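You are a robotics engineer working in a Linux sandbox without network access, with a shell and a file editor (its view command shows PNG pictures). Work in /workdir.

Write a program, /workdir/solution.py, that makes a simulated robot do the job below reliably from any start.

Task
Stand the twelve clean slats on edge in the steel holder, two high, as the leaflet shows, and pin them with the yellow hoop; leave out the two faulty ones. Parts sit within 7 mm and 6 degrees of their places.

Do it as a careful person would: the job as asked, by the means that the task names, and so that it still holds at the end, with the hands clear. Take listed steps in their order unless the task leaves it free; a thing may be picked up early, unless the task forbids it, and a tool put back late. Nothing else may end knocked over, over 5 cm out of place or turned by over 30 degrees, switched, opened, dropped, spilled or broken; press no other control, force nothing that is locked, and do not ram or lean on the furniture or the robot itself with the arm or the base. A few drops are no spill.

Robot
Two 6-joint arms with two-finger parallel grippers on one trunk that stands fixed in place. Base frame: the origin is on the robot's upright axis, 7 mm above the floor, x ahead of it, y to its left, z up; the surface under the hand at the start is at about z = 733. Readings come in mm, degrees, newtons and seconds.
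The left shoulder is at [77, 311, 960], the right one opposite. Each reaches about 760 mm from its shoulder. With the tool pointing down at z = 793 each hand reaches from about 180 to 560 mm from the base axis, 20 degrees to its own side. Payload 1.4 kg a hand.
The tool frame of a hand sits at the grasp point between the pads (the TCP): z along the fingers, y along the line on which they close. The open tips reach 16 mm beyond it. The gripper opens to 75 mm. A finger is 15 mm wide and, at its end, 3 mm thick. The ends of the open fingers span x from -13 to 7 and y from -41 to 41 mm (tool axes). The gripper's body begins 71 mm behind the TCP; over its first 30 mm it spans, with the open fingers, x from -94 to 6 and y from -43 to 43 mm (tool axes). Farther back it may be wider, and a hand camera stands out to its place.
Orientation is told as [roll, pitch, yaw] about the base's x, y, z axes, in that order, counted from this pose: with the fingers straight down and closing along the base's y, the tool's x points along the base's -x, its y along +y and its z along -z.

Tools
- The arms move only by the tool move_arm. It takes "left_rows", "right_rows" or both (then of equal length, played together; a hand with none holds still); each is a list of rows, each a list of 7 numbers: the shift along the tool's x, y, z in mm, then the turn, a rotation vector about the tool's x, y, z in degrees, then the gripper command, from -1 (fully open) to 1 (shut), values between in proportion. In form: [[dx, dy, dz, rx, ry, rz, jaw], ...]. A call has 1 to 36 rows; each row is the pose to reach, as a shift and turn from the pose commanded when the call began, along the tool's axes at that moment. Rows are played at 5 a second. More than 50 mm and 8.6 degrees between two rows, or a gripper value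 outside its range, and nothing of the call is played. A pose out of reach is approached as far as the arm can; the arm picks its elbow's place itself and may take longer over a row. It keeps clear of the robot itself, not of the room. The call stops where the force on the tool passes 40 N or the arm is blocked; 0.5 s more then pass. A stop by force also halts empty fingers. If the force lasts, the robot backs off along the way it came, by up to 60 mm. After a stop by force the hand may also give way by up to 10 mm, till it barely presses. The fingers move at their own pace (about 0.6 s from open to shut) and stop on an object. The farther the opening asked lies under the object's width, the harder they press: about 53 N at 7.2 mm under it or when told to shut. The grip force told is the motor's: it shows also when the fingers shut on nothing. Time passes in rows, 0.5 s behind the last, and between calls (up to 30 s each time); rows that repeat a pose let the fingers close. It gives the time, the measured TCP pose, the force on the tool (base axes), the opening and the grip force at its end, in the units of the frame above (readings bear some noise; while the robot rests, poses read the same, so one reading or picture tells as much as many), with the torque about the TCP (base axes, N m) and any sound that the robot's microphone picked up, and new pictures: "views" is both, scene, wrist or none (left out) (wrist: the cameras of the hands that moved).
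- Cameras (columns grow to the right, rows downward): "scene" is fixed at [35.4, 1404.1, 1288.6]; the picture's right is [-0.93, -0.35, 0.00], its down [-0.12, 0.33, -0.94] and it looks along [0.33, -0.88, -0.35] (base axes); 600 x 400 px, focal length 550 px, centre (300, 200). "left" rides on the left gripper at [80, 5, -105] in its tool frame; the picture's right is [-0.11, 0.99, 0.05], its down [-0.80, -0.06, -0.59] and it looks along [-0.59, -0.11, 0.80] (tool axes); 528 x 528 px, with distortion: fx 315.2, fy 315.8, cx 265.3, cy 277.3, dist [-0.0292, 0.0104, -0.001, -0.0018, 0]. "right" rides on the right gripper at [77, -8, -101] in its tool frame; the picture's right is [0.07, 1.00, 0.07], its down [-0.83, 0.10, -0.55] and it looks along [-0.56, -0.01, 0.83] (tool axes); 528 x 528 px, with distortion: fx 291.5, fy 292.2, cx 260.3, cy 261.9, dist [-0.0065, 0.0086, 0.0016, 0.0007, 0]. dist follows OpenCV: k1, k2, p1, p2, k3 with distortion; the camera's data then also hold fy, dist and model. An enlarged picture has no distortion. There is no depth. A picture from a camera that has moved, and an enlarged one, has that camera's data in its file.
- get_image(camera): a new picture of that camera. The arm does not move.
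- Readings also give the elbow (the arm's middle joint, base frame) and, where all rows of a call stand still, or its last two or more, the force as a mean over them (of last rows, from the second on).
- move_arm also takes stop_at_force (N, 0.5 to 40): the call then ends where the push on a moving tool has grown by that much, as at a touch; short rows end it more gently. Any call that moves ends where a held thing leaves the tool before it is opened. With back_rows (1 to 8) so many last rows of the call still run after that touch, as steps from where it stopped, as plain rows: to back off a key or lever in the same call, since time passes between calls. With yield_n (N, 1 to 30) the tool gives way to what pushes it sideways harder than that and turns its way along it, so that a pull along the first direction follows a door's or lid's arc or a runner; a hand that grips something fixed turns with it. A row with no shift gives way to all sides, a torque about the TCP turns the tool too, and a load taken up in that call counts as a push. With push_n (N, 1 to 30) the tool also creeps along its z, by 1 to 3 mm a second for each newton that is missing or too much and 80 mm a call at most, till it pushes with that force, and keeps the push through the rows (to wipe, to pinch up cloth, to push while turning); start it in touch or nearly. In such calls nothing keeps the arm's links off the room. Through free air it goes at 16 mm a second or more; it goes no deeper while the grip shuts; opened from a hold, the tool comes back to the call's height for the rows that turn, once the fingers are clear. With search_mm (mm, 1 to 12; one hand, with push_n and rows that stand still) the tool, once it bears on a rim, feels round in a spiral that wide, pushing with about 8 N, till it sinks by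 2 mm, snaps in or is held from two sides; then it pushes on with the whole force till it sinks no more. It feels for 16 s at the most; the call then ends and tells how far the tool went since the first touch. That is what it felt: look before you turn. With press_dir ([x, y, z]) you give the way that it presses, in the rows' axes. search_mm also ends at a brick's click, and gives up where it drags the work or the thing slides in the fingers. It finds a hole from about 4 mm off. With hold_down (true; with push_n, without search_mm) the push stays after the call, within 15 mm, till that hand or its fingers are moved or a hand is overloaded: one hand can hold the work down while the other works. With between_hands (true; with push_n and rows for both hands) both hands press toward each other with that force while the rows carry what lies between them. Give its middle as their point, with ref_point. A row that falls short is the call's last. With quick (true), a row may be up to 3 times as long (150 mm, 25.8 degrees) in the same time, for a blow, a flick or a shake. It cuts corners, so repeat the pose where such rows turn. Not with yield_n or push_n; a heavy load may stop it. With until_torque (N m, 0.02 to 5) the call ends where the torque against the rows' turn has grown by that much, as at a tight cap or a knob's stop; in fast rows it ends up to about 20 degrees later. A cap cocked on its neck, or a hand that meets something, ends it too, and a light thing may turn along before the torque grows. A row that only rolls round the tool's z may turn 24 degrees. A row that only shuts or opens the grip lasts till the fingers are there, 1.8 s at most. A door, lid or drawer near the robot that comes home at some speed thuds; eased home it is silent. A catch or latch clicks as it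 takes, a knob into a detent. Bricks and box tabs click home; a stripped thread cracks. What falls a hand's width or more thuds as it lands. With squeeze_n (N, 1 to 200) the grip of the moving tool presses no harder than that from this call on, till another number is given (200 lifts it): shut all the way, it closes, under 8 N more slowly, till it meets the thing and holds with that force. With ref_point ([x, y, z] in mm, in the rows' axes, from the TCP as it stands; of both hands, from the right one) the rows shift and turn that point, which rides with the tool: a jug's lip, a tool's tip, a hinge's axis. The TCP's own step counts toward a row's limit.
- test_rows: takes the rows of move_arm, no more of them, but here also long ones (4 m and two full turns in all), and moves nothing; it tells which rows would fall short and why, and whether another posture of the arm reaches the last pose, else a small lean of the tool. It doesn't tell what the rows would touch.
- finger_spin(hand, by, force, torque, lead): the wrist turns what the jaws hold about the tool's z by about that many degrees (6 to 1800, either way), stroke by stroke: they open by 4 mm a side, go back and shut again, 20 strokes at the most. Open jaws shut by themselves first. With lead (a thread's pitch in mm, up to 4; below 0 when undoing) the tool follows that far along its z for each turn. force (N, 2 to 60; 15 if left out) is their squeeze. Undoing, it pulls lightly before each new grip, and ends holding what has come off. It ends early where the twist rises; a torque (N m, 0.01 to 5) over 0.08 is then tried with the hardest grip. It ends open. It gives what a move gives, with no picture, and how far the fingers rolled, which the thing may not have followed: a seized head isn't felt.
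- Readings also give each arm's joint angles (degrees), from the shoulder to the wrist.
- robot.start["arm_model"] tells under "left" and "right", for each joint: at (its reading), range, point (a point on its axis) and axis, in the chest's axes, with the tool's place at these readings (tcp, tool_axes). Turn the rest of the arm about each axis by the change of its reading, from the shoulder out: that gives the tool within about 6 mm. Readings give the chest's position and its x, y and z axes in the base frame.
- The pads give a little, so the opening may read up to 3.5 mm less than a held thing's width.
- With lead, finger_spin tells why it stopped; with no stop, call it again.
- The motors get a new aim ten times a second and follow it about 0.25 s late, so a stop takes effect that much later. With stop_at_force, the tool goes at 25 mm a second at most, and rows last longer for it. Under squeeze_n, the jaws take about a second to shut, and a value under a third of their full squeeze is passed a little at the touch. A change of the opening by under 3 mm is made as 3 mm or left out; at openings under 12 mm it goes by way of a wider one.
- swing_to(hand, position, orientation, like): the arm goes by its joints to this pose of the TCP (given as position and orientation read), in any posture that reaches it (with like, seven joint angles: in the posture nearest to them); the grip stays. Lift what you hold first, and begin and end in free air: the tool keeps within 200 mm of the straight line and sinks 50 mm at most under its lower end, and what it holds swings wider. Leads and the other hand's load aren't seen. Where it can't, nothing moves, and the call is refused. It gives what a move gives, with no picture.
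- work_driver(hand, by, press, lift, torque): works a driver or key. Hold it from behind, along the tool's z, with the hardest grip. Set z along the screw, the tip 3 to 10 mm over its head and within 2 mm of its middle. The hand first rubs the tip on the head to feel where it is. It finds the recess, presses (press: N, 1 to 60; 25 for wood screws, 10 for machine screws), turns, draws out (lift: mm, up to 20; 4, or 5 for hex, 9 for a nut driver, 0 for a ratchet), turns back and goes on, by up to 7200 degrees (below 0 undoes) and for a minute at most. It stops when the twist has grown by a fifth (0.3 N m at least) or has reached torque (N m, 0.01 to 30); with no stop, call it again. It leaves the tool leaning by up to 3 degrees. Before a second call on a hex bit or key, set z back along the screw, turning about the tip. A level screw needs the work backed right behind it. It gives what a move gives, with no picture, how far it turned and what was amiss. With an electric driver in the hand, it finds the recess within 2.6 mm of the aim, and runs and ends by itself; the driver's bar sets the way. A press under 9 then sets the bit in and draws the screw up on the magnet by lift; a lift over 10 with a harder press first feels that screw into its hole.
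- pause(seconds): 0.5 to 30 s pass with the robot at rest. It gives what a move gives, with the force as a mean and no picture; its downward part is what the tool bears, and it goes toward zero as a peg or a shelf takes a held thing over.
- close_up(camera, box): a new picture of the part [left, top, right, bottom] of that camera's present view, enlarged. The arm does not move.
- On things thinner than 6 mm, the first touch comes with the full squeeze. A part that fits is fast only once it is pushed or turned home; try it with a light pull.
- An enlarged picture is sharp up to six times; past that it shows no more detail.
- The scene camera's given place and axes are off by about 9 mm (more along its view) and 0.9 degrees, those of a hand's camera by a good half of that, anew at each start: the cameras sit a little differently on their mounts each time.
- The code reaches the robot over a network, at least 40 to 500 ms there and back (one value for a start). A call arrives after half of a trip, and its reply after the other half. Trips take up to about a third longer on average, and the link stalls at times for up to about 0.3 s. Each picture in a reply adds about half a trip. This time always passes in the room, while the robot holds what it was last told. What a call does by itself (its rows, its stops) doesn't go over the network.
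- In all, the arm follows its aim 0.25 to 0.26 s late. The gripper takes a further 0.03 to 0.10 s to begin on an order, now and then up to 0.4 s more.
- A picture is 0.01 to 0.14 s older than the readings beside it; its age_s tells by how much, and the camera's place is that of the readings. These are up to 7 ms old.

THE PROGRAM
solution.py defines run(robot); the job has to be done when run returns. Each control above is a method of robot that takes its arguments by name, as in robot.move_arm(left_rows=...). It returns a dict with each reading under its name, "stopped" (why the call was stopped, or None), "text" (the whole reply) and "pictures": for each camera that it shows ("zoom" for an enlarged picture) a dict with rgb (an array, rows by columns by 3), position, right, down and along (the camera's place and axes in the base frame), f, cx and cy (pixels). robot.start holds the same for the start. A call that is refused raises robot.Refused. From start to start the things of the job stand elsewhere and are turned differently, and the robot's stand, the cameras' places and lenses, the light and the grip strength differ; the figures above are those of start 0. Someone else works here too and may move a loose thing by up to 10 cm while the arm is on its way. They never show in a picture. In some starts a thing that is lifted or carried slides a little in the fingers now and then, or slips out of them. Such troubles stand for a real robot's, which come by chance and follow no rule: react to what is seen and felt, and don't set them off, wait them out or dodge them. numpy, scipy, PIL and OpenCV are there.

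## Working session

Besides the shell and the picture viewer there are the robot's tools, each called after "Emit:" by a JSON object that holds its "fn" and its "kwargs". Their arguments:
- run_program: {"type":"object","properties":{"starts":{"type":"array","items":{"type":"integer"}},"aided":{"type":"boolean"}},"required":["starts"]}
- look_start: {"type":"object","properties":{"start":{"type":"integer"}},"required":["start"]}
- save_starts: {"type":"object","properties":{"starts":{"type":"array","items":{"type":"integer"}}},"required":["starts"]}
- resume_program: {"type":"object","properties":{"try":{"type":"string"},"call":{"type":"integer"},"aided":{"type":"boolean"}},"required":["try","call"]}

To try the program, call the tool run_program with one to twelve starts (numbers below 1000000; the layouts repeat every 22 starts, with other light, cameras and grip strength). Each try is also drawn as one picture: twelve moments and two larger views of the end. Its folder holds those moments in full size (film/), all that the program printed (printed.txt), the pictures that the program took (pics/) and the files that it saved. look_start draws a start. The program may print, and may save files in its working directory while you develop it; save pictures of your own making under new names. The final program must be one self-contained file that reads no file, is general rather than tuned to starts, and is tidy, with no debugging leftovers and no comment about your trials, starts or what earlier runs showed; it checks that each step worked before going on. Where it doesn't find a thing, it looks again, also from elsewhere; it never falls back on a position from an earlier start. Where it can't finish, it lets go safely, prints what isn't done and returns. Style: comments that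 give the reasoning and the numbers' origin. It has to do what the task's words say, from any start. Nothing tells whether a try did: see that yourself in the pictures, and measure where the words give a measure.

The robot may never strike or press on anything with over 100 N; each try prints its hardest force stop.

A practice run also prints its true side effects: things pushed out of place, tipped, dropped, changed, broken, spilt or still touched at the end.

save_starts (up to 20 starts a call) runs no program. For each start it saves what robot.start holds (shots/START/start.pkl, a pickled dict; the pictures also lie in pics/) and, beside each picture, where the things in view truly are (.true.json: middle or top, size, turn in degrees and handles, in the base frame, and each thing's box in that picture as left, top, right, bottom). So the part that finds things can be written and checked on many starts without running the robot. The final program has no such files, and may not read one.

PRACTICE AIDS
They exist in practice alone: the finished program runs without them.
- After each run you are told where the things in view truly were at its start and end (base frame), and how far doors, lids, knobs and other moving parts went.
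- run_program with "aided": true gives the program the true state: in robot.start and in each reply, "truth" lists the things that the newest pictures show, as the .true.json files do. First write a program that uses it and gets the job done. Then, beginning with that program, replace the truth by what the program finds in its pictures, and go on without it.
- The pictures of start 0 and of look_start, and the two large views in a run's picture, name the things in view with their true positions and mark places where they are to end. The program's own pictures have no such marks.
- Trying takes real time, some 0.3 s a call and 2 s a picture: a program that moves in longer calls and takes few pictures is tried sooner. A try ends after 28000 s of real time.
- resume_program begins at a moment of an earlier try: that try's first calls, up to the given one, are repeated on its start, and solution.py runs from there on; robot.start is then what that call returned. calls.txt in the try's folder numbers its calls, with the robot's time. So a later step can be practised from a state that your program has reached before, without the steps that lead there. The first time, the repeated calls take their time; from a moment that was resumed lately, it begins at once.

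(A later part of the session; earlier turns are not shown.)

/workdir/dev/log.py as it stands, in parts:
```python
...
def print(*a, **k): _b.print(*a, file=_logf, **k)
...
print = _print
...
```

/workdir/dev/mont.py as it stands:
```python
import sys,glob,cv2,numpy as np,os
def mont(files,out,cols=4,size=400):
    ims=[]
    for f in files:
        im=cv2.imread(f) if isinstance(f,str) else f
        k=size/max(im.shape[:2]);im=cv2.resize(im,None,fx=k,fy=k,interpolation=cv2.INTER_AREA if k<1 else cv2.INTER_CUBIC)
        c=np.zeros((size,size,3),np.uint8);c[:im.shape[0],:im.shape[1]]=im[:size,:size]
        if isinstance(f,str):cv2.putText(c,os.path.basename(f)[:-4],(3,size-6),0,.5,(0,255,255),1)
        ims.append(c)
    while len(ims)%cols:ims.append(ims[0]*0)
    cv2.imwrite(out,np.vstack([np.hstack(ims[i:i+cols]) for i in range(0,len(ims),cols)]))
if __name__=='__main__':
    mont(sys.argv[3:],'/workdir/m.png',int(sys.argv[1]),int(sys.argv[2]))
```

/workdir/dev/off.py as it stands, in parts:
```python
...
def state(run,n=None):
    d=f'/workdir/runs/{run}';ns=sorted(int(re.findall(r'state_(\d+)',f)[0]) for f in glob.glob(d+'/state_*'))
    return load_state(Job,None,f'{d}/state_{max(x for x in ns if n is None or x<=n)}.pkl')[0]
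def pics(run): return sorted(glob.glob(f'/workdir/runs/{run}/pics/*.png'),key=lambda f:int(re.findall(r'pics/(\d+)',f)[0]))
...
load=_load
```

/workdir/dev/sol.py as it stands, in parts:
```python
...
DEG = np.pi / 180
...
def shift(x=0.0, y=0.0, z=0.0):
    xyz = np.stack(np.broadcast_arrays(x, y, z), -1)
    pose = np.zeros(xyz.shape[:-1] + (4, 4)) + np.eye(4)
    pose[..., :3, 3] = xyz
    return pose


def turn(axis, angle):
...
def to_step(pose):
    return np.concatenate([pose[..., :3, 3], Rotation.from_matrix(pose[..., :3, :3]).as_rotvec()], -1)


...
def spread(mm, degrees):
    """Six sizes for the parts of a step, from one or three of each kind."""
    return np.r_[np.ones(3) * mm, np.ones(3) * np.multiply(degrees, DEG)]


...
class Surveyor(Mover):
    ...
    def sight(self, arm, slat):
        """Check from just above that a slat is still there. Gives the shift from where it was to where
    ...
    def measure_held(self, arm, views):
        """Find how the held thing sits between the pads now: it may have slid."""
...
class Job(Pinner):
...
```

Emit:
{"fn": "run_program", "kwargs": {"starts": [96,97,98,99,100,101,102,103,104,105,107,108]}}

```text
start 96: the program ran to its end; ended at 940 s after 476 calls; force stops 0; side effects: none; picture: runs/027_start96/film.png
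truly, at the start (base frame, mm): clean slat middle [434.0, 267.0, 758.0], turned 8.0 degrees; clean slat middle [458.0, 342.0, 758.0], turned 8.0 degrees; clean slat middle [424.0, 503.0, 758.0], turned 6.0 degrees; clean slat middle [396.0, 596.0, 758.0], turned 8.0 degrees; clean slat middle [558.0, 752.0, 758.0], turned -171.0 degrees; clean slat middle [516.0, -65.0, 758.0], turned 15.0 degrees; clean slat middle [522.0, -154.0, 758.0], turned 8.0 degrees; clean slat middle [489.0, -228.0, 758.0], turned 8.0 degrees; clean slat middle [495.0, -398.0, 758.0], turned 3.0 degrees; clean slat middle [704.0, -461.0, 758.0], turned 20.0 degrees; clean slat middle [718.0, 501.0, 758.0], turned 84.0 degrees; clean slat middle [738.0, -209.0, 758.0], turned -80.0 degrees; yellow keeper hoop middle [457.0, 200.0, 838.0], turned -84.0 degrees; knot-ridden slat middle [528.0, -307.0, 758.0], turned 6.0 degrees; blue-grey slat middle [429.0, 418.0, 758.0], turned 10.0 degrees
truly, at the end (base frame, mm): clean slat middle [471.0, 64.0, 803.0], turned 6.0 degrees; clean slat middle [474.0, 45.0, 803.0], turned 6.0 degrees; clean slat middle [476.0, 25.0, 803.0], turned 7.0 degrees; clean slat middle [472.0, 64.0, 850.0], turned 6.0 degrees; clean slat middle [474.0, 44.0, 850.0], turned -174.0 degrees; clean slat middle [465.0, 123.0, 803.0], turned 6.0 degrees; clean slat middle [467.0, 104.0, 803.0], turned 6.0 degrees; clean slat middle [469.0, 84.0, 803.0], turned 6.0 degrees; clean slat middle [465.0, 123.0, 850.0], turned 6.0 degrees; clean slat middle [467.0, 103.0, 850.0], turned 6.0 degrees; clean slat middle [476.0, 25.0, 850.0], turned -174.0 degrees; clean slat middle [469.0, 84.0, 850.0], turned -174.0 degrees; yellow keeper hoop middle [478.0, 6.0, 839.0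], turned -84.0 degrees; blue-grey slat middle [428.0, 418.0, 758.0], turned 10.0 degrees; knot-ridden slat middle [525.0, -306.0, 758.0], turned 6.0 degrees
Done: twelve slats stand in the holder, pinned. 
real 808 cpu 62

start 97: the program ran to its end; ended at 928 s after 491 calls; force stops 0; side effects: none; picture: runs/027_start97/film.png
truly, at the start (base frame, mm): clean slat middle [431.0, 240.0, 751.0], turned 5.0 degrees; clean slat middle [391.0, 326.0, 751.0], turned 15.0 degrees; clean slat middle [416.0, 484.0, 751.0], turned 12.0 degrees; clean slat middle [338.0, 566.0, 751.0], turned 4.0 degrees; clean slat middle [433.0, 685.0, 751.0], turned 16.0 degrees; clean slat middle [465.0, -77.0, 751.0], turned 3.0 degrees; clean slat middle [441.0, -161.0, 751.0], turned 12.0 degrees; clean slat middle [531.0, -239.0, 751.0], turned 5.0 degrees; clean slat middle [501.0, -439.0, 751.0], turned -8.0 degrees; clean slat middle [627.0, -526.0, 751.0], turned -175.0 degrees; clean slat middle [630.0, 396.0, 751.0], turned -86.0 degrees; clean slat middle [715.0, -198.0, 751.0], turned -68.0 degrees; yellow keeper hoop middle [432.0, 191.0, 823.0], turned -81.0 degrees; blue-grey slat middle [399.0, 414.0, 751.0], turned 11.0 degrees; knot-ridden slat middle [518.0, -314.0, 751.0], turned 3.0 degrees
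truly, at the end (base frame, mm): clean slat middle [459.0, 21.0, 792.0], turned 9.0 degrees; clean slat middle [454.0, 57.0, 834.0], turned 9.0 degrees; clean slat middle [456.0, 39.0, 834.0], turned 9.0 degrees; clean slat middle [446.0, 110.0, 791.0], turned 9.0 degrees; clean slat middle [446.0, 110.0, 834.0], turned 9.0 degrees; clean slat middle [448.0, 92.0, 834.0], turned -171.0 degrees; clean slat middle [459.0, 21.0, 834.0], turned 9.0 degrees; clean slat middle [451.0, 74.0, 834.0], turned 9.0 degrees; yellow keeper hoop middle [462.0, 7.0, 824.0], turned -81.0 degrees; blue-grey slat middle [399.0, 414.0, 751.0], turned 11.0 degrees; knot-ridden slat middle [517.0, -314.0, 751.0], turned 3.0 degrees
Done: twelve slats stand in the holder, pinned. 
real 779 cpu 53

start 98: the program ran to its end; ended at 938 s after 452 calls; force stops 0; side effects: none; picture: runs/027_start98/film.png
truly, at the start (base frame, mm): clean slat middle [416.0, 148.0, 740.0], turned 1.0 degrees; clean slat middle [463.0, 250.0, 740.0], turned -2.0 degrees; clean slat middle [410.0, 392.0, 740.0], turned 5.0 degrees; clean slat middle [435.0, 480.0, 740.0], turned 6.0 degrees; clean slat middle [464.0, 602.0, 740.0], turned 162.0 degrees; clean slat middle [440.0, -174.0, 740.0], turned 0.0 degrees; clean slat middle [374.0, -258.0, 740.0], turned -3.0 degrees; clean slat middle [368.0, -331.0, 740.0], turned -4.0 degrees; clean slat middle [374.0, -492.0, 740.0], turned 0.0 degrees; clean slat middle [426.0, -613.0, 740.0], turned -178.0 degrees; clean slat middle [697.0, 458.0, 740.0], turned 63.0 degrees; clean slat middle [645.0, -233.0, 740.0], turned -87.0 degrees; yellow keeper hoop middle [429.0, 90.0, 816.0], turned -92.0 degrees; blue-grey slat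 middle [434.0, 315.0, 740.0], turned -2.0 degrees; knot-ridden slat middle [420.0, -420.0, 740.0], turned 3.0 degrees
truly, at the end (base frame, mm): clean slat middle [424.0, -46.0, 783.0], turned -2.0 degrees; clean slat middle [423.0, -65.0, 783.0], turned -2.0 degrees; clean slat middle [422.0, -84.0, 783.0], turned -2.0 degrees; clean slat middle [423.0, -46.0, 828.0], turned -2.0 degrees; clean slat middle [423.0, -65.0, 828.0], turned 178.0 degrees; clean slat middle [426.0, 11.0, 783.0], turned -2.0 degrees; clean slat middle [425.0, -8.0, 783.0], turned -2.0 degrees; clean slat middle [425.0, -27.0, 783.0], turned -2.0 degrees; clean slat middle [426.0, 11.0, 828.0], turned -2.0 degrees; clean slat middle [425.0, -8.0, 828.0], turned 178.0 degrees; clean slat middle [422.0, -84.0, 828.0], turned -2.0 degrees; clean slat middle [424.0, -27.0, 828.0], turned -2.0 degrees; yellow keeper hoop middle [421.0, -99.0, 817.0], turned -92.0 degrees; knot-ridden slat middle [420.0, -420.0, 740.0], turned 3.0 degrees; blue-grey slat middle [434.0, 315.0, 740.0], turned -2.0 degrees
Done: twelve slats stand in the holder, pinned. 
real 810 cpu 62

start 99: the program ran to its end; ended at 1021 s after 507 calls; force stops 0; side effects: none; picture: runs/027_start99/film.png
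truly, at the start (base frame, mm): clean slat middle [419.0, 233.0, 755.0], turned 7.0 degrees; clean slat middle [436.0, 311.0, 755.0], turned 4.0 degrees; clean slat middle [433.0, 469.0, 755.0], turned -2.0 degrees; clean slat middle [435.0, 538.0, 755.0], turned -3.0 degrees; clean slat middle [456.0, 671.0, 755.0], turned 2.0 degrees; clean slat middle [422.0, -94.0, 755.0], turned 0.0 degrees; clean slat middle [435.0, -180.0, 755.0], turned -6.0 degrees; clean slat middle [435.0, -263.0, 755.0], turned -6.0 degrees; clean slat middle [555.0, -447.0, 755.0], turned -7.0 degrees; clean slat middle [546.0, -569.0, 755.0], turned 169.0 degrees; clean slat middle [672.0, 328.0, 755.0], turned -87.0 degrees; clean slat middle [744.0, -232.0, 755.0], turned -87.0 degrees; yellow keeper hoop middle [432.0, 170.0, 837.0], turned -90.0 degrees; knot-ridden slat middle [432.0, -346.0, 755.0], turned -8.0 degrees; blue-grey slat middle [429.0, 395.0, 755.0], turned 1.0 degrees
truly, at the end (base frame, mm): clean slat middle [431.0, 32.0, 801.0], turned 0.0 degrees; clean slat middle [431.0, 12.0, 801.0], turned 0.0 degrees; clean slat middle [431.0, -8.0, 801.0], turned 0.0 degrees; clean slat middle [431.0, 33.0, 849.0], turned 0.0 degrees; clean slat middle [431.0, 13.0, 849.0], turned 0.0 degrees; clean slat middle [431.0, 94.0, 801.0], turned 0.0 degrees; clean slat middle [431.0, 73.0, 801.0], turned 0.0 degrees; clean slat middle [431.0, 52.0, 801.0], turned 0.0 degrees; clean slat middle [431.0, 94.0, 849.0], turned 0.0 degrees; clean slat middle [431.0, 74.0, 849.0], turned 180.0 degrees; clean slat middle [431.0, -7.0, 849.0], turned 180.0 degrees; clean slat middle [431.0, 54.0, 849.0], turned 180.0 degrees; yellow keeper hoop middle [431.0, -24.0, 838.0],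 turned -90.0 degrees; knot-ridden slat middle [432.0, -346.0, 755.0], turned -8.0 degrees; blue-grey slat middle [429.0, 394.0, 755.0], turned 1.0 degrees
Done: twelve slats stand in the holder, pinned. 
real 865 cpu 65

start 100: the program ran to its end; ended at 875 s after 466 calls; force stops 0; side effects: none; picture: runs/027_start100/film.png
truly, at the start (base frame, mm): clean slat middle [371.0, 259.0, 755.0], turned 13.0 degrees; clean slat middle [388.0, 331.0, 755.0], turned 11.0 degrees; clean slat middle [367.0, 489.0, 755.0], turned 12.0 degrees; clean slat middle [375.0, 706.0, 755.0], turned -163.0 degrees; clean slat middle [318.0, 584.0, 755.0], turned 29.0 degrees; clean slat middle [487.0, -75.0, 755.0], turned 11.0 degrees; clean slat middle [505.0, -151.0, 755.0], turned 9.0 degrees; clean slat middle [489.0, -230.0, 755.0], turned 13.0 degrees; clean slat middle [548.0, -384.0, 755.0], turned 14.0 degrees; clean slat middle [646.0, -485.0, 755.0], turned 1.0 degrees; clean slat middle [583.0, 430.0, 755.0], turned -78.0 degrees; clean slat middle [721.0, -149.0, 755.0], turned -72.0 degrees; yellow keeper hoop middle [431.0, 195.0, 832.0], turned -76.0 degrees; knot-ridden slat middle [566.0, -304.0, 755.0], turned 14.0 degrees; blue-grey slat middle [377.0, 413.0, 755.0], turned 13.0 degrees
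truly, at the end (base frame, mm): clean slat middle [463.0, 62.0, 798.0], turned 14.0 degrees; clean slat middle [468.0, 43.0, 798.0], turned 14.0 degrees; clean slat middle [472.0, 24.0, 798.0], turned 14.0 degrees; clean slat middle [472.0, 24.0, 844.0], turned -166.0 degrees; clean slat middle [468.0, 43.0, 844.0], turned 14.0 degrees; clean slat middle [450.0, 118.0, 798.0], turned 14.0 degrees; clean slat middle [454.0, 99.0, 798.0], turned 14.0 degrees; clean slat middle [459.0, 80.0, 798.0], turned 14.0 degrees; clean slat middle [449.0, 118.0, 844.0], turned 14.0 degrees; clean slat middle [454.0, 99.0, 844.0], turned 14.0 degrees; clean slat middle [463.0, 62.0, 844.0], turned 14.0 degrees; clean slat middle [459.0, 80.0, 844.0], turned 14.0 degrees; yellow keeper hoop middle [476.0, 9.0, 833.0], turned -76.0 degrees; blue-grey slat middle [377.0, 413.0, 755.0], turned 13.0 degrees; knot-ridden slat middle [567.0, -304.0, 755.0], turned 14.0 degrees
Done: twelve slats stand in the holder, pinned. 
real 780 cpu 57

start 101: the program ran to its end; ended at 957 s after 490 calls; force stops 0; side effects: none; picture: runs/027_start101/film.png
truly, at the start (base frame, mm): clean slat middle [501.0, 124.0, 740.0], turned 0.0 degrees; clean slat middle [540.0, 189.0, 740.0], turned 1.0 degrees; clean slat middle [528.0, 343.0, 740.0], turned -7.0 degrees; clean slat middle [522.0, 430.0, 740.0], turned 2.0 degrees; clean slat middle [553.0, 565.0, 740.0], turned -21.0 degrees; clean slat middle [475.0, -224.0, 740.0], turned -16.0 degrees; clean slat middle [458.0, -305.0, 740.0], turned -11.0 degrees; clean slat middle [456.0, -378.0, 740.0], turned -8.0 degrees; clean slat middle [475.0, -563.0, 740.0], turned -14.0 degrees; clean slat middle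 [445.0, -688.0, 740.0], turned 159.0 degrees; clean slat middle [747.0, 213.0, 740.0], turned -102.0 degrees; clean slat middle [684.0, -309.0, 740.0], turned -99.0 degrees; yellow keeper hoop middle [495.0, 50.0, 819.0], turned -98.0 degrees; knot-ridden slat middle [432.0, -462.0, 740.0], turned -12.0 degrees; blue-grey slat middle [524.0, 273.0, 740.0], turned -8.0 degrees
truly, at the end (base frame, mm): clean slat middle [475.0, -85.0, 785.0], turned -8.0 degrees; clean slat middle [472.0, -105.0, 785.0], turned -8.0 degrees; clean slat middle [469.0, -124.0, 785.0], turned -8.0 degrees; clean slat middle [475.0, -85.0, 831.0], turned -8.0 degrees; clean slat middle [472.0, -104.0, 831.0], turned -8.0 degrees; clean slat middle [483.0, -27.0, 785.0], turned -8.0 degrees; clean slat middle [480.0, -47.0, 785.0], turned -8.0 degrees; clean slat middle [478.0, -66.0, 785.0], turned -8.0 degrees; clean slat middle [483.0, -27.0, 831.0], turned -8.0 degrees; clean slat middle [481.0, -47.0, 831.0], turned 172.0 degrees; clean slat middle [469.0, -124.0, 831.0], turned 172.0 degrees; clean slat middle [478.0, -66.0, 831.0], turned -8.0 degrees; yellow keeper hoop middle [467.0, -140.0, 820.0], turned -98.0 degrees; knot-ridden slat middle [432.0, -462.0, 740.0], turned -12.0 degrees; blue-grey slat middle [523.0, 272.0, 740.0], turned -8.0 degrees
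Done: twelve slats stand in the holder, pinned. 
real 806 cpu 63

start 102: the program ran to its end; ended at 937 s after 473 calls; force stops 0; side effects: none; picture: runs/027_start102/film.png
truly, at the start (base frame, mm): clean slat middle [466.0, 117.0, 748.0], turned -12.0 degrees; clean slat middle [470.0, 202.0, 748.0], turned -11.0 degrees; clean slat middle [490.0, 350.0, 748.0], turned -10.0 degrees; clean slat middle [569.0, 426.0, 748.0], turned -10.0 degrees; clean slat middle [518.0, 571.0, 748.0], turned -5.0 degrees; clean slat middle [376.0, -212.0, 748.0], turned -16.0 degrees; clean slat middle [373.0, -292.0, 748.0], turned -14.0 degrees; clean slat middle [334.0, -376.0, 748.0], turned -13.0 degrees; clean slat middle [277.0, -547.0, 748.0], turned 4.0 degrees; clean slat middle [323.0, -684.0, 748.0], turned -13.0 degrees; clean slat middle [694.0, 147.0, 748.0], turned -109.0 degrees; clean slat middle [569.0, -428.0, 748.0], turned -85.0 degrees; yellow keeper hoop middle [449.0, 49.0, 823.0], turned -103.0 degrees; knot-ridden slat middle [351.0, -454.0, 748.0], turned -13.0 degrees; blue-grey slat middle [494.0, 269.0, 748.0], turned -12.0 degrees
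truly, at the end (base frame, mm): clean slat middle [412.0, -121.0, 790.0], turned -12.0 degrees; clean slat middle [420.0, -85.0, 834.0], turned -13.0 degrees; clean slat middle [416.0, -103.0, 834.0], turned -13.0 degrees; clean slat middle [432.0, -30.0, 790.0], turned -13.0 degrees; clean slat middle [428.0, -48.0, 834.0], turned -13.0 degrees; clean slat middle [424.0, -67.0, 834.0], turned -13.0 degrees; clean slat middle [412.0, -121.0, 834.0], turned -13.0 degrees; clean slat middle [432.0, -30.0, 834.0], turned 167.0 degrees; yellow keeper hoop middle [408.0, -136.0, 824.0], turned -103.0 degrees; knot-ridden slat middle [351.0, -454.0, 748.0], turned -13.0 degrees; blue-grey slat middle [488.0, 272.0, 748.0], turned -11.0 degrees
Done: twelve slats stand in the holder, pinned. 
real 836 cpu 67

start 103: the program ran to its end; ended at 1001 s after 517 calls; force stops 0; side effects: none; picture: runs/027_start103/film.png
truly, at the start (base frame, mm): clean slat middle [462.0, 223.0, 748.0], turned 7.0 degrees; clean slat middle [487.0, 297.0, 748.0], turned 7.0 degrees; clean slat middle [469.0, 449.0, 748.0], turned 0.0 degrees; clean slat middle [462.0, 533.0, 748.0], turned -4.0 degrees; clean slat middle [567.0, 629.0, 748.0], turned -7.0 degrees; clean slat middle [466.0, -135.0, 748.0], turned 6.0 degrees; clean slat middle [505.0, -202.0, 748.0], turned 5.0 degrees; clean slat middle [500.0, -290.0, 748.0], turned 3.0 degrees; clean slat middle [511.0, -439.0, 748.0], turned 5.0 degrees; clean slat middle [512.0, -543.0, 748.0], turned 4.0 degrees; clean slat middle [709.0, 235.0, 748.0], turned -99.0 degrees; clean slat middle [722.0, -208.0, 748.0], turned -83.0 degrees; yellow keeper hoop middle [477.0, 148.0, 831.0], turned -86.0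 degrees; blue-grey slat middle [459.0, 372.0, 748.0], turned 4.0 degrees; knot-ridden slat middle [522.0, -362.0, 748.0], turned 3.0 degrees
truly, at the end (base frame, mm): clean slat middle [483.0, 11.0, 795.0], turned 4.0 degrees; clean slat middle [485.0, -10.0, 795.0], turned 4.0 degrees; clean slat middle [486.0, -30.0, 795.0], turned 3.0 degrees; clean slat middle [484.0, 11.0, 843.0], turned 4.0 degrees; clean slat middle [485.0, -10.0, 843.0], turned 4.0 degrees; clean slat middle [480.0, 72.0, 795.0], turned 4.0 degrees; clean slat middle [481.0, 52.0, 795.0], turned 4.0 degrees; clean slat middle [482.0, 31.0, 795.0], turned 4.0 degrees; clean slat middle [480.0, 72.0, 843.0], turned 4.0 degrees; clean slat middle [481.0, 52.0, 843.0], turned 4.0 degrees; clean slat middle [486.0, -30.0, 843.0], turned -176.0 degrees; clean slat middle [482.0, 31.0, 843.0], turned 4.0 degrees; yellow keeper hoop middle [487.0, -47.0, 832.0], turned -86.0 degrees; blue-grey slat middle [462.0, 370.0, 748.0], turned 3.0 degrees; knot-ridden slat middle [521.0, -363.0, 748.0], turned 3.0 degrees
Done: twelve slats stand in the holder, pinned. 
real 858 cpu 68

start 104: the program ran to its end; ended at 1013 s after 463 calls; force stops 0; side effects: none; picture: runs/027_start104/film.png
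truly, at the start (base frame, mm): clean slat middle [421.0, 231.0, 753.0], turned 11.0 degrees; clean slat middle [438.0, 309.0, 753.0], turned 8.0 degrees; clean slat middle [439.0, 457.0, 753.0], turned 4.0 degrees; clean slat middle [386.0, 523.0, 753.0], turned 0.0 degrees; clean slat middle [356.0, 627.0, 753.0], turned -7.0 degrees; clean slat middle [516.0, -101.0, 753.0], turned 9.0 degrees; clean slat middle [508.0, -211.0, 753.0], turned 9.0 degrees; clean slat middle [531.0, -279.0, 753.0], turned 11.0 degrees; clean slat middle [554.0, -454.0, 753.0], turned 2.0 degrees; clean slat middle [626.0, -550.0, 753.0], turned 15.0 degrees; clean slat middle [686.0, 389.0, 753.0], turned -92.0 degrees; clean slat middle [736.0, -67.0, 753.0], turned -77.0 degrees; yellow keeper hoop middle [464.0, 156.0, 830.0], turned -82.0 degrees; blue-grey slat middle [428.0, 377.0, 753.0], turned 9.0 degrees; knot-ridden slat middle [554.0, -353.0, 753.0], turned 6.0 degrees
truly, at the end (base frame, mm): clean slat middle [485.0, 20.0, 796.0], turned 8.0 degrees; clean slat middle [488.0, 1.0, 796.0], turned 8.0 degrees; clean slat middle [490.0, -17.0, 796.0], turned 8.0 degrees; clean slat middle [485.0, 20.0, 841.0], turned 8.0 degrees; clean slat middle [488.0, 2.0, 841.0], turned 8.0 degrees; clean slat middle [476.0, 77.0, 796.0], turned 8.0 degrees; clean slat middle [479.0, 58.0, 796.0], turned 8.0 degrees; clean slat middle [482.0, 39.0, 796.0], turned 8.0 degrees; clean slat middle [476.0, 77.0, 841.0], turned 8.0 degrees; clean slat middle [479.0, 58.0, 841.0], turned 8.0 degrees; clean slat middle [490.0, -17.0, 841.0], turned 8.0 degrees; clean slat middle [482.0, 39.0, 841.0], turned -172.0 degrees; yellow keeper hoop middle [493.0, -33.0, 831.0], turned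 -82.0 degrees; blue-grey slat middle [426.0, 377.0, 753.0], turned 9.0 degrees; knot-ridden slat middle [554.0, -353.0, 753.0], turned 6.0 degrees
Done: twelve slats stand in the holder, pinned. 
real 852 cpu 60

start 105: the program ran to its end; ended at 953 s after 439 calls; force stops 0; side effects: none; picture: runs/027_start105/film.png
truly, at the start (base frame, mm): clean slat middle [481.0, 201.0, 757.0], turned -11.0 degrees; clean slat middle [474.0, 274.0, 757.0], turned -7.0 degrees; clean slat middle [520.0, 424.0, 757.0], turned -4.0 degrees; clean slat middle [571.0, 501.0, 757.0], turned -4.0 degrees; clean slat middle [519.0, 628.0, 757.0], turned 7.0 degrees; clean slat middle [410.0, -166.0, 757.0], turned -16.0 degrees; clean slat middle [393.0, -249.0, 757.0], turned -10.0 degrees; clean slat middle [352.0, -309.0, 757.0], turned -8.0 degrees; clean slat middle [342.0, -465.0, 757.0], turned -5.0 degrees; clean slat middle [455.0, -613.0, 757.0], turned 147.0 degrees; clean slat middle [704.0, 222.0, 757.0], turned -105.0 degrees; clean slat middle [630.0, -223.0, 757.0], turned -92.0 degrees; yellow keeper hoop middle [452.0, 115.0, 833.0], turned -99.0 degrees; knot-ridden slat middle [387.0, -388.0, 757.0], turned -8.0 degrees; blue-grey slat middle [483.0, 338.0, 757.0], turned -8.0 degrees
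truly, at the end (base frame, mm): clean slat middle [432.0, -21.0, 800.0], turned -9.0 degrees; clean slat middle [425.0, -58.0, 800.0], turned -9.0 degrees; clean slat middle [432.0, -20.0, 845.0], turned -9.0 degrees; clean slat middle [429.0, -39.0, 845.0], turned -9.0 degrees; clean slat middle [441.0, 36.0, 800.0], turned -9.0 degrees; clean slat middle [438.0, 17.0, 800.0], turned -9.0 degrees; clean slat middle [438.0, 17.0, 845.0], turned -9.0 degrees; clean slat middle [435.0, -1.0, 845.0], turned 171.0 degrees; clean slat middle [426.0, -58.0, 845.0], turned -9.0 degrees; clean slat middle [441.0, 36.0, 845.0], turned -9.0 degrees; yellow keeper hoop middle [424.0, -73.0, 834.0], turned -99.0 degrees; knot-ridden slat middle [387.0, -388.0, 757.0], turned -8.0 degrees; blue-grey slat middle [468.0, 342.0, 757.0], turned -8.0 degrees
Done: twelve slats stand in the holder, pinned. 
real 825 cpu 55

start 107: the program ran to its end; ended at 968 s after 481 calls; force stops 0; side effects: none; picture: runs/027_start107/film.png
truly, at the start (base frame, mm): clean slat middle [436.0, 248.0, 757.0], turned -7.0 degrees; clean slat middle [462.0, 319.0, 757.0], turned -5.0 degrees; clean slat middle [419.0, 473.0, 757.0], turned 3.0 degrees; clean slat middle [415.0, 540.0, 757.0], turned 1.0 degrees; clean slat middle [581.0, 682.0, 757.0], turned 5.0 degrees; clean slat middle [462.0, -85.0, 757.0], turned 8.0 degrees; clean slat middle [472.0, -169.0, 757.0], turned 8.0 degrees; clean slat middle [447.0, -261.0, 757.0], turned 1.0 degrees; clean slat middle [519.0, -405.0, 757.0], turned 8.0 degrees; clean slat middle [534.0, -520.0, 757.0], turned 7.0 degrees; clean slat middle [653.0, 392.0, 757.0], turned -81.0 degrees; clean slat middle [756.0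, -305.0, 757.0], turned -103.0 degrees; yellow keeper hoop middle [438.0, 180.0, 832.0], turned -89.0 degrees; blue-grey slat middle [431.0, 405.0, 757.0], turned 2.0 degrees; knot-ridden slat middle [458.0, -332.0, 757.0], turned 0.0 degrees
truly, at the end (base frame, mm): clean slat middle [441.0, 5.0, 799.0], turned 1.0 degrees; clean slat middle [441.0, 44.0, 843.0], turned 1.0 degrees; clean slat middle [441.0, 25.0, 843.0], turned 1.0 degrees; clean slat middle [440.0, 100.0, 799.0], turned 1.0 degrees; clean slat middle [440.0, 100.0, 843.0], turned 1.0 degrees; clean slat middle [440.0, 81.0, 843.0], turned 1.0 degrees; clean slat middle [438.0, 6.0, 843.0], turned -179.0 degrees; clean slat middle [440.0, 62.0, 843.0], turned -179.0 degrees; yellow keeper hoop middle [442.0, -9.0, 833.0], turned -89.0 degrees; blue-grey slat middle [431.0, 405.0, 757.0], turned 2.0 degrees; knot-ridden slat middle [457.0, -332.0, 757.0], turned 0.0 degrees
Done: twelve slats stand in the holder, pinned. 
real 815 cpu 59

start 108: the program ran to its end; ended at 902 s after 466 calls; force stops 0; side effects: none; picture: runs/027_start108/film.png
truly, at the start (base frame, mm): clean slat middle [478.0, 331.0, 754.0], turned -4.0 degrees; clean slat middle [441.0, 424.0, 754.0], turned 4.0 degrees; clean slat middle [344.0, 580.0, 754.0], turned 5.0 degrees; clean slat middle [400.0, 673.0, 754.0], turned -4.0 degrees; clean slat middle [410.0, 787.0, 754.0], turned 164.0 degrees; clean slat middle [441.0, 31.0, 754.0], turned -1.0 degrees; clean slat middle [528.0, -49.0, 754.0], turned 2.0 degrees; clean slat middle [423.0, -135.0, 754.0], turned -7.0 degrees; clean slat middle [432.0, -342.0, 754.0], turned -7.0 degrees; clean slat middle [417.0, -425.0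, 754.0], turned 0.0 degrees; clean slat middle [678.0, 596.0, 754.0], turned -55.0 degrees; clean slat middle [771.0, -272.0, 754.0], turned 85.0 degrees; yellow keeper hoop middle [414.0, 278.0, 827.0], turned -87.0 degrees; knot-ridden slat middle [459.0, -225.0, 754.0], turned -3.0 degrees; blue-grey slat middle [396.0, 507.0, 754.0], turned 4.0 degrees
truly, at the end (base frame, mm): clean slat middle [425.0, 124.0, 795.0], turned 3.0 degrees; clean slat middle [424.0, 142.0, 795.0], turned 3.0 degrees; clean slat middle [426.0, 106.0, 795.0], turned 3.0 degrees; clean slat middle [424.0, 143.0, 838.0], turned 3.0 degrees; clean slat middle [425.0, 125.0, 838.0], turned 3.0 degrees; clean slat middle [421.0, 197.0, 795.0], turned 3.0 degrees; clean slat middle [422.0, 178.0, 795.0], turned 3.0 degrees; clean slat middle [422.0, 160.0, 795.0], turned 3.0 degrees; clean slat middle [421.0, 197.0, 838.0], turned 3.0 degrees; clean slat middle [421.0, 179.0, 838.0], turned 3.0 degrees; clean slat middle [426.0, 107.0, 838.0], turned 3.0 degrees; clean slat middle [423.0, 161.0, 838.0], turned -177.0 degrees; yellow keeper hoop middle [427.0, 91.0, 828.0], turned -86.0 degrees; blue-grey slat middle [396.0, 507.0, 754.0], turned 4.0 degrees; knot-ridden slat middle [459.0, -225.0, 754.0], turned -3.0 degrees
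Done: twelve slats stand in the holder, pinned. 
real 775 cpu 54
```

```bash
cd /workdir && rm -rf dev/src_027 && cp -r src dev/src_027 && grep -c Mishap runs/027_*/log.txt; du -sh runs; df -h . | tail -1
```

```text
runs/027_start100/log.txt:0
runs/027_start101/log.txt:0
runs/027_start102/log.txt:0
runs/027_start103/log.txt:0
runs/027_start104/log.txt:0
runs/027_start105/log.txt:0
runs/027_start107/log.txt:0
runs/027_start108/log.txt:0
runs/027_start96/log.txt:0
runs/027_start97/log.txt:0
runs/027_start98/log.txt:0
runs/027_start99/log.txt:0
11G	runs
/dev/vda        252G   12G   70G  15% /
```

View /workdir/runs/027_start105/film.png

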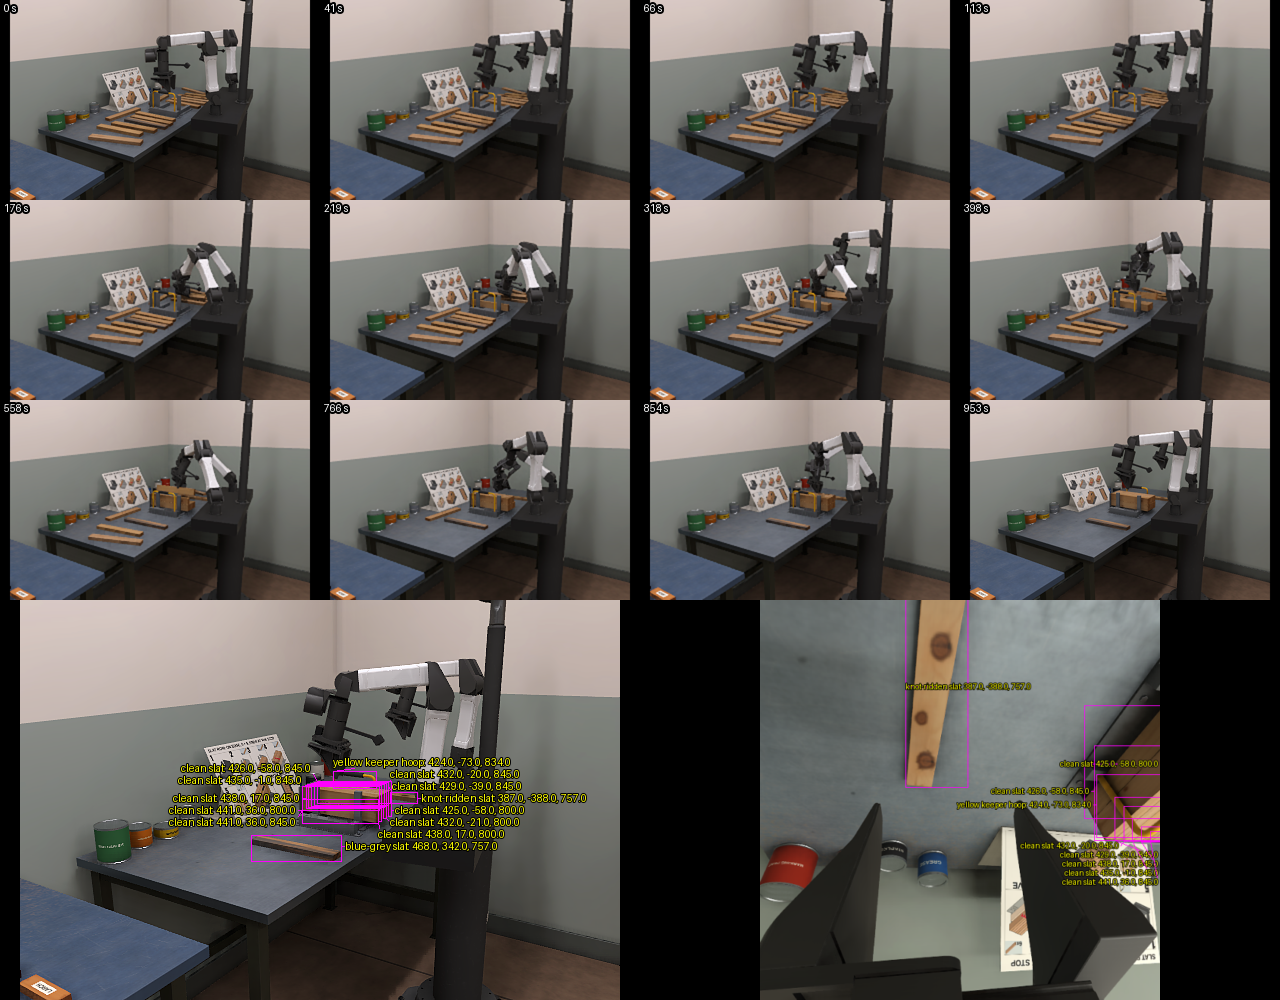

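```bash
cd /workdir && export OMP_NUM_THREADS=1 OPENBLAS_NUM_THREADS=1 && cat > dev/k1.py <<'E'
from off import *
ims=[]
for run in ['027_start96','027_start98','027_start101','027_start104','027_start107','027_start108']:
    m=state(run,80)
    sc=m.scene
    best=None
    for f in pics(run)[:40]:
        if 'zoom' in f or 'scene' in f: continue
        im=cv2.imread(f)
        w=(im.min(-1)>170).astype(np.uint8)
        w=cv2.morphologyEx(w,cv2.MORPH_CLOSE,np.ones((25,25)))
        n,l,st,_=cv2.connectedComponentsWithStats(w)
        for i in range(1,n):
            x,y,ww,hh,a=st[i]
            e=cv2.Canny(im,80,160)[l==i].mean()
            s=a*e*(0.4 if x==0 or y==0 or x+ww>=528 or y+hh>=528 else 1)
            if best is None or s>best[0]: best=(s,f,st[i])
    s,f,(x,y,w,h,a)=best
    im=cv2.imread(f)[max(y-10,0):y+h+10,max(x-10,0):x+w+10]
    ims.append(cv2.resize(im,(420,420),interpolation=cv2.INTER_CUBIC)); print(f)
cv2.imwrite('/workdir/m.png',np.vstack([np.hstack(ims[:3]),np.hstack(ims[3:])]))
E
cd dev && python3 k1.py
```

```text
/workdir/runs/027_start96/pics/076_right.png
/workdir/runs/027_start98/pics/068_left.png
/workdir/runs/027_start101/pics/061_left.png
/workdir/runs/027_start104/pics/076_right.png
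/workdir/runs/027_start107/pics/076_right.png
/workdir/runs/027_start108/pics/008_left.png
```

View /workdir/m.png

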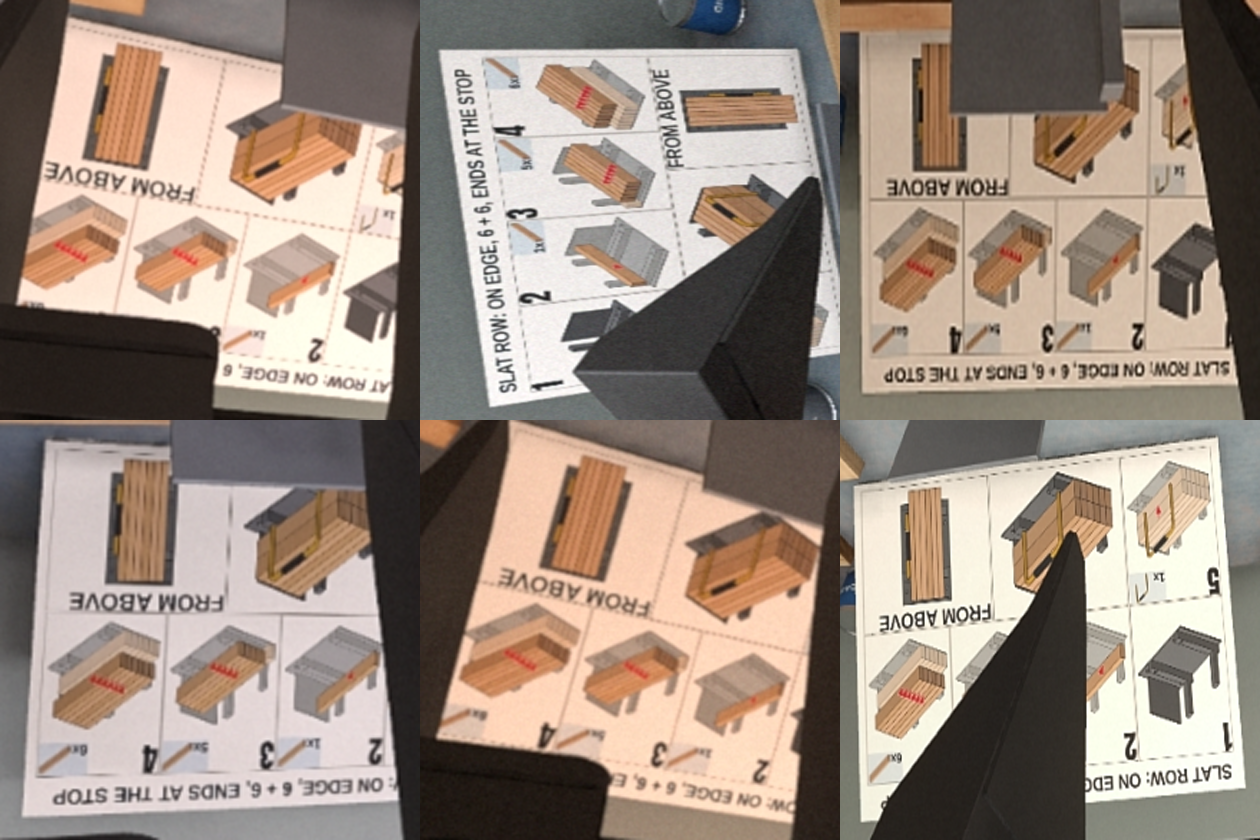

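```bash
cd /workdir && cat > dev/stats.py <<'E'
import sys,glob,re,numpy as np
np.set_printoptions(precision=2,suppress=True,linewidth=200)
pat=sys.argv[1]
held=[];seen=[];sight=[];push=0;rakes=[];lower=[];hoops=[];notes={}
def vec(s): return [float(x) for x in re.findall(r'-?\d+\.?\d*',s)]
for f in sorted(glob.glob(f'/workdir/runs/{pat}/log.txt')):
    run=f.split('/')[-2];r=0;lo=[]
    for l in open(f):
        if ' held ' in l:
            v=vec(l[l.index('['):]);held.append((run,l.split()[0],v))
        elif ' seen ' in l and '[' in l: seen.append((run,l.split()[0],vec(l[l.index('seen'):])))
        elif ' seen ' in l: print(run,l.strip())
        elif ' sight ' in l: sight.append((run,l.split()[0],vec(l[l.index('['):])))
        elif ' push ' in l: push+=1
        elif 'rake ' in l: r+=1
        elif ' lower ' in l: lo.append('True' in l)
        elif ' hoop ' in l and 'ends' in l: last=l
        elif l.startswith(('   >','STOP','REFUSED')): k=re.sub(r'[-\d.]+','#',l.strip())[:110];notes[k]=notes.get(k,0)+1
    print(run,'rakes',r,'lower',lo,last[last.index('ends'):].strip())
H=np.array([v for *_,v in held]);g=H[:,8]>30
for n,A in(('giver',H[g]),('taker',H[~g])):
    print(n,len(A),'max',abs(A[:,:6]).max(0),'p95',np.percentile(abs(A[:,:6]),95,0),'share',np.percentile(A[:,6]/A[:,7],[0,2,10,50]),'n',np.percentile(A[:,7],[0,10,50]))
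for r,n,v in held:
    if v[6]/v[7]<0.6 or abs(v[4])>4: print('  ',r,n,v)
S=np.array([v for *_,v in seen]);print('seen',len(S),'min',S.min(0),'max',S.max(0),'push',push)
T=np.array([v for *_,v in sight]);print('sight',T.min(0),T.max(0))
for k,v in notes.items(): print(v,k)
E
python3 dev/stats.py '027_*'
```

```text
027_start100 rakes 1 lower [True] ends [  0.2  -2.6 -23.9] tilt [-2.3 -0.1 -0.1]
027_start101 rakes 2 lower [True] ends [ -0.2  -1.7 -24.1] tilt [-1.8 -0.1  0.1]
027_start102 rakes 1 lower [False, True] ends [ -1.6  -1.7 -22.8] tilt [-1.8 -0.1 -0.2]
027_start103 rakes 3 lower [True] ends [  0.4  -1.4 -25.4] tilt [-2.   0.  -0.3]
027_start104 rakes 3 lower [True] ends [  0.5  -1.7 -23.7] tilt [-1.9  0.  -0.4]
027_start105 rakes 1 lower [True] ends [  0.9  -0.4 -23.6] tilt [-1.8  0.  -0.3]
027_start107 rakes 2 lower [True] ends [ -0.4  -1.2 -23.3] tilt [-1.8  0.1  0.4]
027_start108 rakes 2 lower [True] ends [  0.4  -0.4 -22.4] tilt [-1.9 -0.1 -0.5]
027_start96 rakes 2 lower [True] ends [ -1.2   1.3 -24.6] tilt [-0.1  0.   0.6]
027_start97 rakes 2 lower [False, True] ends [ -0.   -2.4 -22.8] tilt [-1.9 -0.1  0.1]
027_start98 rakes 1 lower [True] ends [ -0.1  -0.9 -23.2] tilt [-2.1  0.2  0.2]
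027_start99 rakes 2 lower [True] ends [ -0.7  -0.9 -24.8] tilt [-2.5 -0.1  0.5]
giver 144 max [ 6.8  0.1  6.3  0.2 10.1  0.1] p95 [5.58 0.1  4.9  0.2  3.18 0.1 ] share [0.63 0.69 0.78 0.92] n [24.  31.3 37. ]
taker 144 max [10.7  0.4  5.1  0.1  7.   0.3] p95 [4.38 0.3  3.05 0.1  0.6  0.2 ] share [0.5  0.56 0.65 0.82] n [64. 67. 70.]
   027_start101 111 [0.3, 0.1, 0.4, 0.0, 0.1, -0.0, 37.0, 65.0, 19.1]
   027_start101 156 [6.7, 0.0, 4.9, 0.0, -10.1, -0.0, 36.0, 37.0, 45.6]
   027_start101 307 [0.5, 0.0, 0.2, -0.0, -0.1, -0.0, 38.0, 64.0, 19.1]
   027_start102 110 [2.4, 0.0, -1.9, -0.0, -0.4, -0.0, 38.0, 67.0, 18.2]
   027_start102 302 [0.8, 0.0, -1.4, 0.0, 0.1, -0.0, 36.0, 66.0, 18.2]
   027_start102 356 [3.9, -0.1, 2.8, 0.0, -4.4, 0.0, 60.0, 71.0, 17.8]
   027_start104 156 [-0.4, 0.1, 4.2, 0.1, -5.8, 0.0, 33.0, 36.0, 44.7]
   027_start105 293 [0.6, 0.0, -1.1, -0.0, 0.4, -0.0, 39.0, 71.0, 18.3]
   027_start107 306 [-0.0, 0.0, -0.0, -0.0, 0.1, -0.0, 35.0, 70.0, 18.2]
   027_start96 101 [3.0, -0.0, 0.4, 0.0, -4.6, 0.0, 35.0, 37.0, 46.4]
   027_start96 244 [0.5, 0.1, 5.1, 0.0, 7.0, -0.0, 53.0, 71.0, 19.1]
   027_start96 318 [1.4, 0.0, -0.3, -0.0, 0.1, -0.0, 40.0, 71.0, 19.1]
   027_start96 402 [-0.9, -0.0, 0.1, -0.0, -4.3, 0.0, 22.0, 24.0, 46.4]
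   027_start99 282 [0.0, -0.2, 4.9, 0.0, -4.1, -0.1, 57.0, 69.0, 19.8]
seen 174 min [ 0.  -4.6 -4.4 -0.6 -0.1 -0.2 -1.7  0.6 26. ] max [11.   2.4  3.6  0.3  0.1  0.2  0.8  1.  76. ] push 18
sight [-6.   -5.1  -3.    0.84 27.  ] [  6.    3.7   2.6   1.  109. ]
2 > # left hand out of reach, approached as far as the arm can: row # (row #: the arm can't take that pose from 
```

```bash
cd /workdir/dev && export OMP_NUM_THREADS=1 OPENBLAS_NUM_THREADS=1 && cat > k2.py <<'E'
from off import *
rng=np.random.default_rng(1)
files=sorted(glob.glob('/workdir/runs/027_*/held_*.pkl'))
part=int(sys.argv[1]);files=files[part::2]
res={'g':[0,0,0],'t':[0,0,0]};t0=time.time()
for f in files:
    sc,arm,views=load(f)
    for v in views: v.rgb=v.rgb.astype(np.float32)
    m=Job.__new__(Job);m.scene=sc
    if not m.measure_held(arm,views): print('base fail',f);continue
    true=arm.in_hand;kind='g' if arm.opening>30 else 't'
    for i in range(3):
        d=(rng.uniform(-15,15),rng.uniform(-2,9),rng.uniform(-18,18))
        arm.in_hand=inv(shift(d[0],0,d[1])@turn(Y,d[2]*DEG))@true
        ok=m.measure_held(arm,views)
        e=to_step(inv(true)@arm.in_hand)/spread(1,1)
        bad=(kind=='t' and abs(e[0])>4) or norm(e[1:3])>2 or norm(e[3:])>1.5
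        res[kind][0 if ok and not bad else 1 if ok else 2]+=1
        if bad: print(kind,f[14:],np.array(d),ok,e)
print(res,time.time()-t0)
E
(python3 k2.py 0 > /tmp/a0 & python3 k2.py 1 > /tmp/a1; wait); tail -n 25 /tmp/a0 /tmp/a1
```

```text
==> /tmp/a0 <==
{'g': [432, 0, 0], 't': [0, 0, 0]} 23.7260422706604

==> /tmp/a1 <==
t 027_start100/held_135.pkl [-5.1  6.7 -7.1] True [-13.2  -0.1  -0.1   0.   -0.    0.1]
t 027_start102/held_110.pkl [-14.    0.1   6.3] True [-10.1  -0.   -0.    0.    0.   -0.1]
t 027_start102/held_110.pkl [ 2.1 -0.3 16.3] True [ 6.8 -0.  -0.   0.   0.  -0.1]
t 027_start102/held_137.pkl [  6.5   1.  -13.2] True [21.6  0.  -0.   0.   0.  -0. ]
t 027_start102/held_84.pkl [13.4  5.1  3.1] True [22.5 -0.  -0.1  0.1  0.  -0.1]
t 027_start102/held_84.pkl [-13.   -1.4 -10.4] True [ 7.1 -0.  -0.1  0.1  0.  -0.1]
t 027_start105/held_266.pkl [9.6 1.7 6.8] True [ 5.4 -0.  -0.   0.   0.   0. ]
t 027_start107/held_244.pkl [10.9 -0.4 13. ] True [19.  0. -0.  0. -0. -0.]
t 027_start107/held_270.pkl [ -5.5   5.9 -16.7] True [13.3 -0.1 -0.  -0.  -0.  -0. ]
t 027_start107/held_306.pkl [-12.7   7.6  13.3] True [-26.7   0.   -0.    0.    0.   -0. ]
t 027_start108/held_263.pkl [ 0.1 -1.1 15.6] True [15.8 -0.  -0.1  0.  -0.  -0. ]
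{'g': [0, 0, 0], 't': [421, 11, 0]} 30.12001132965088
```

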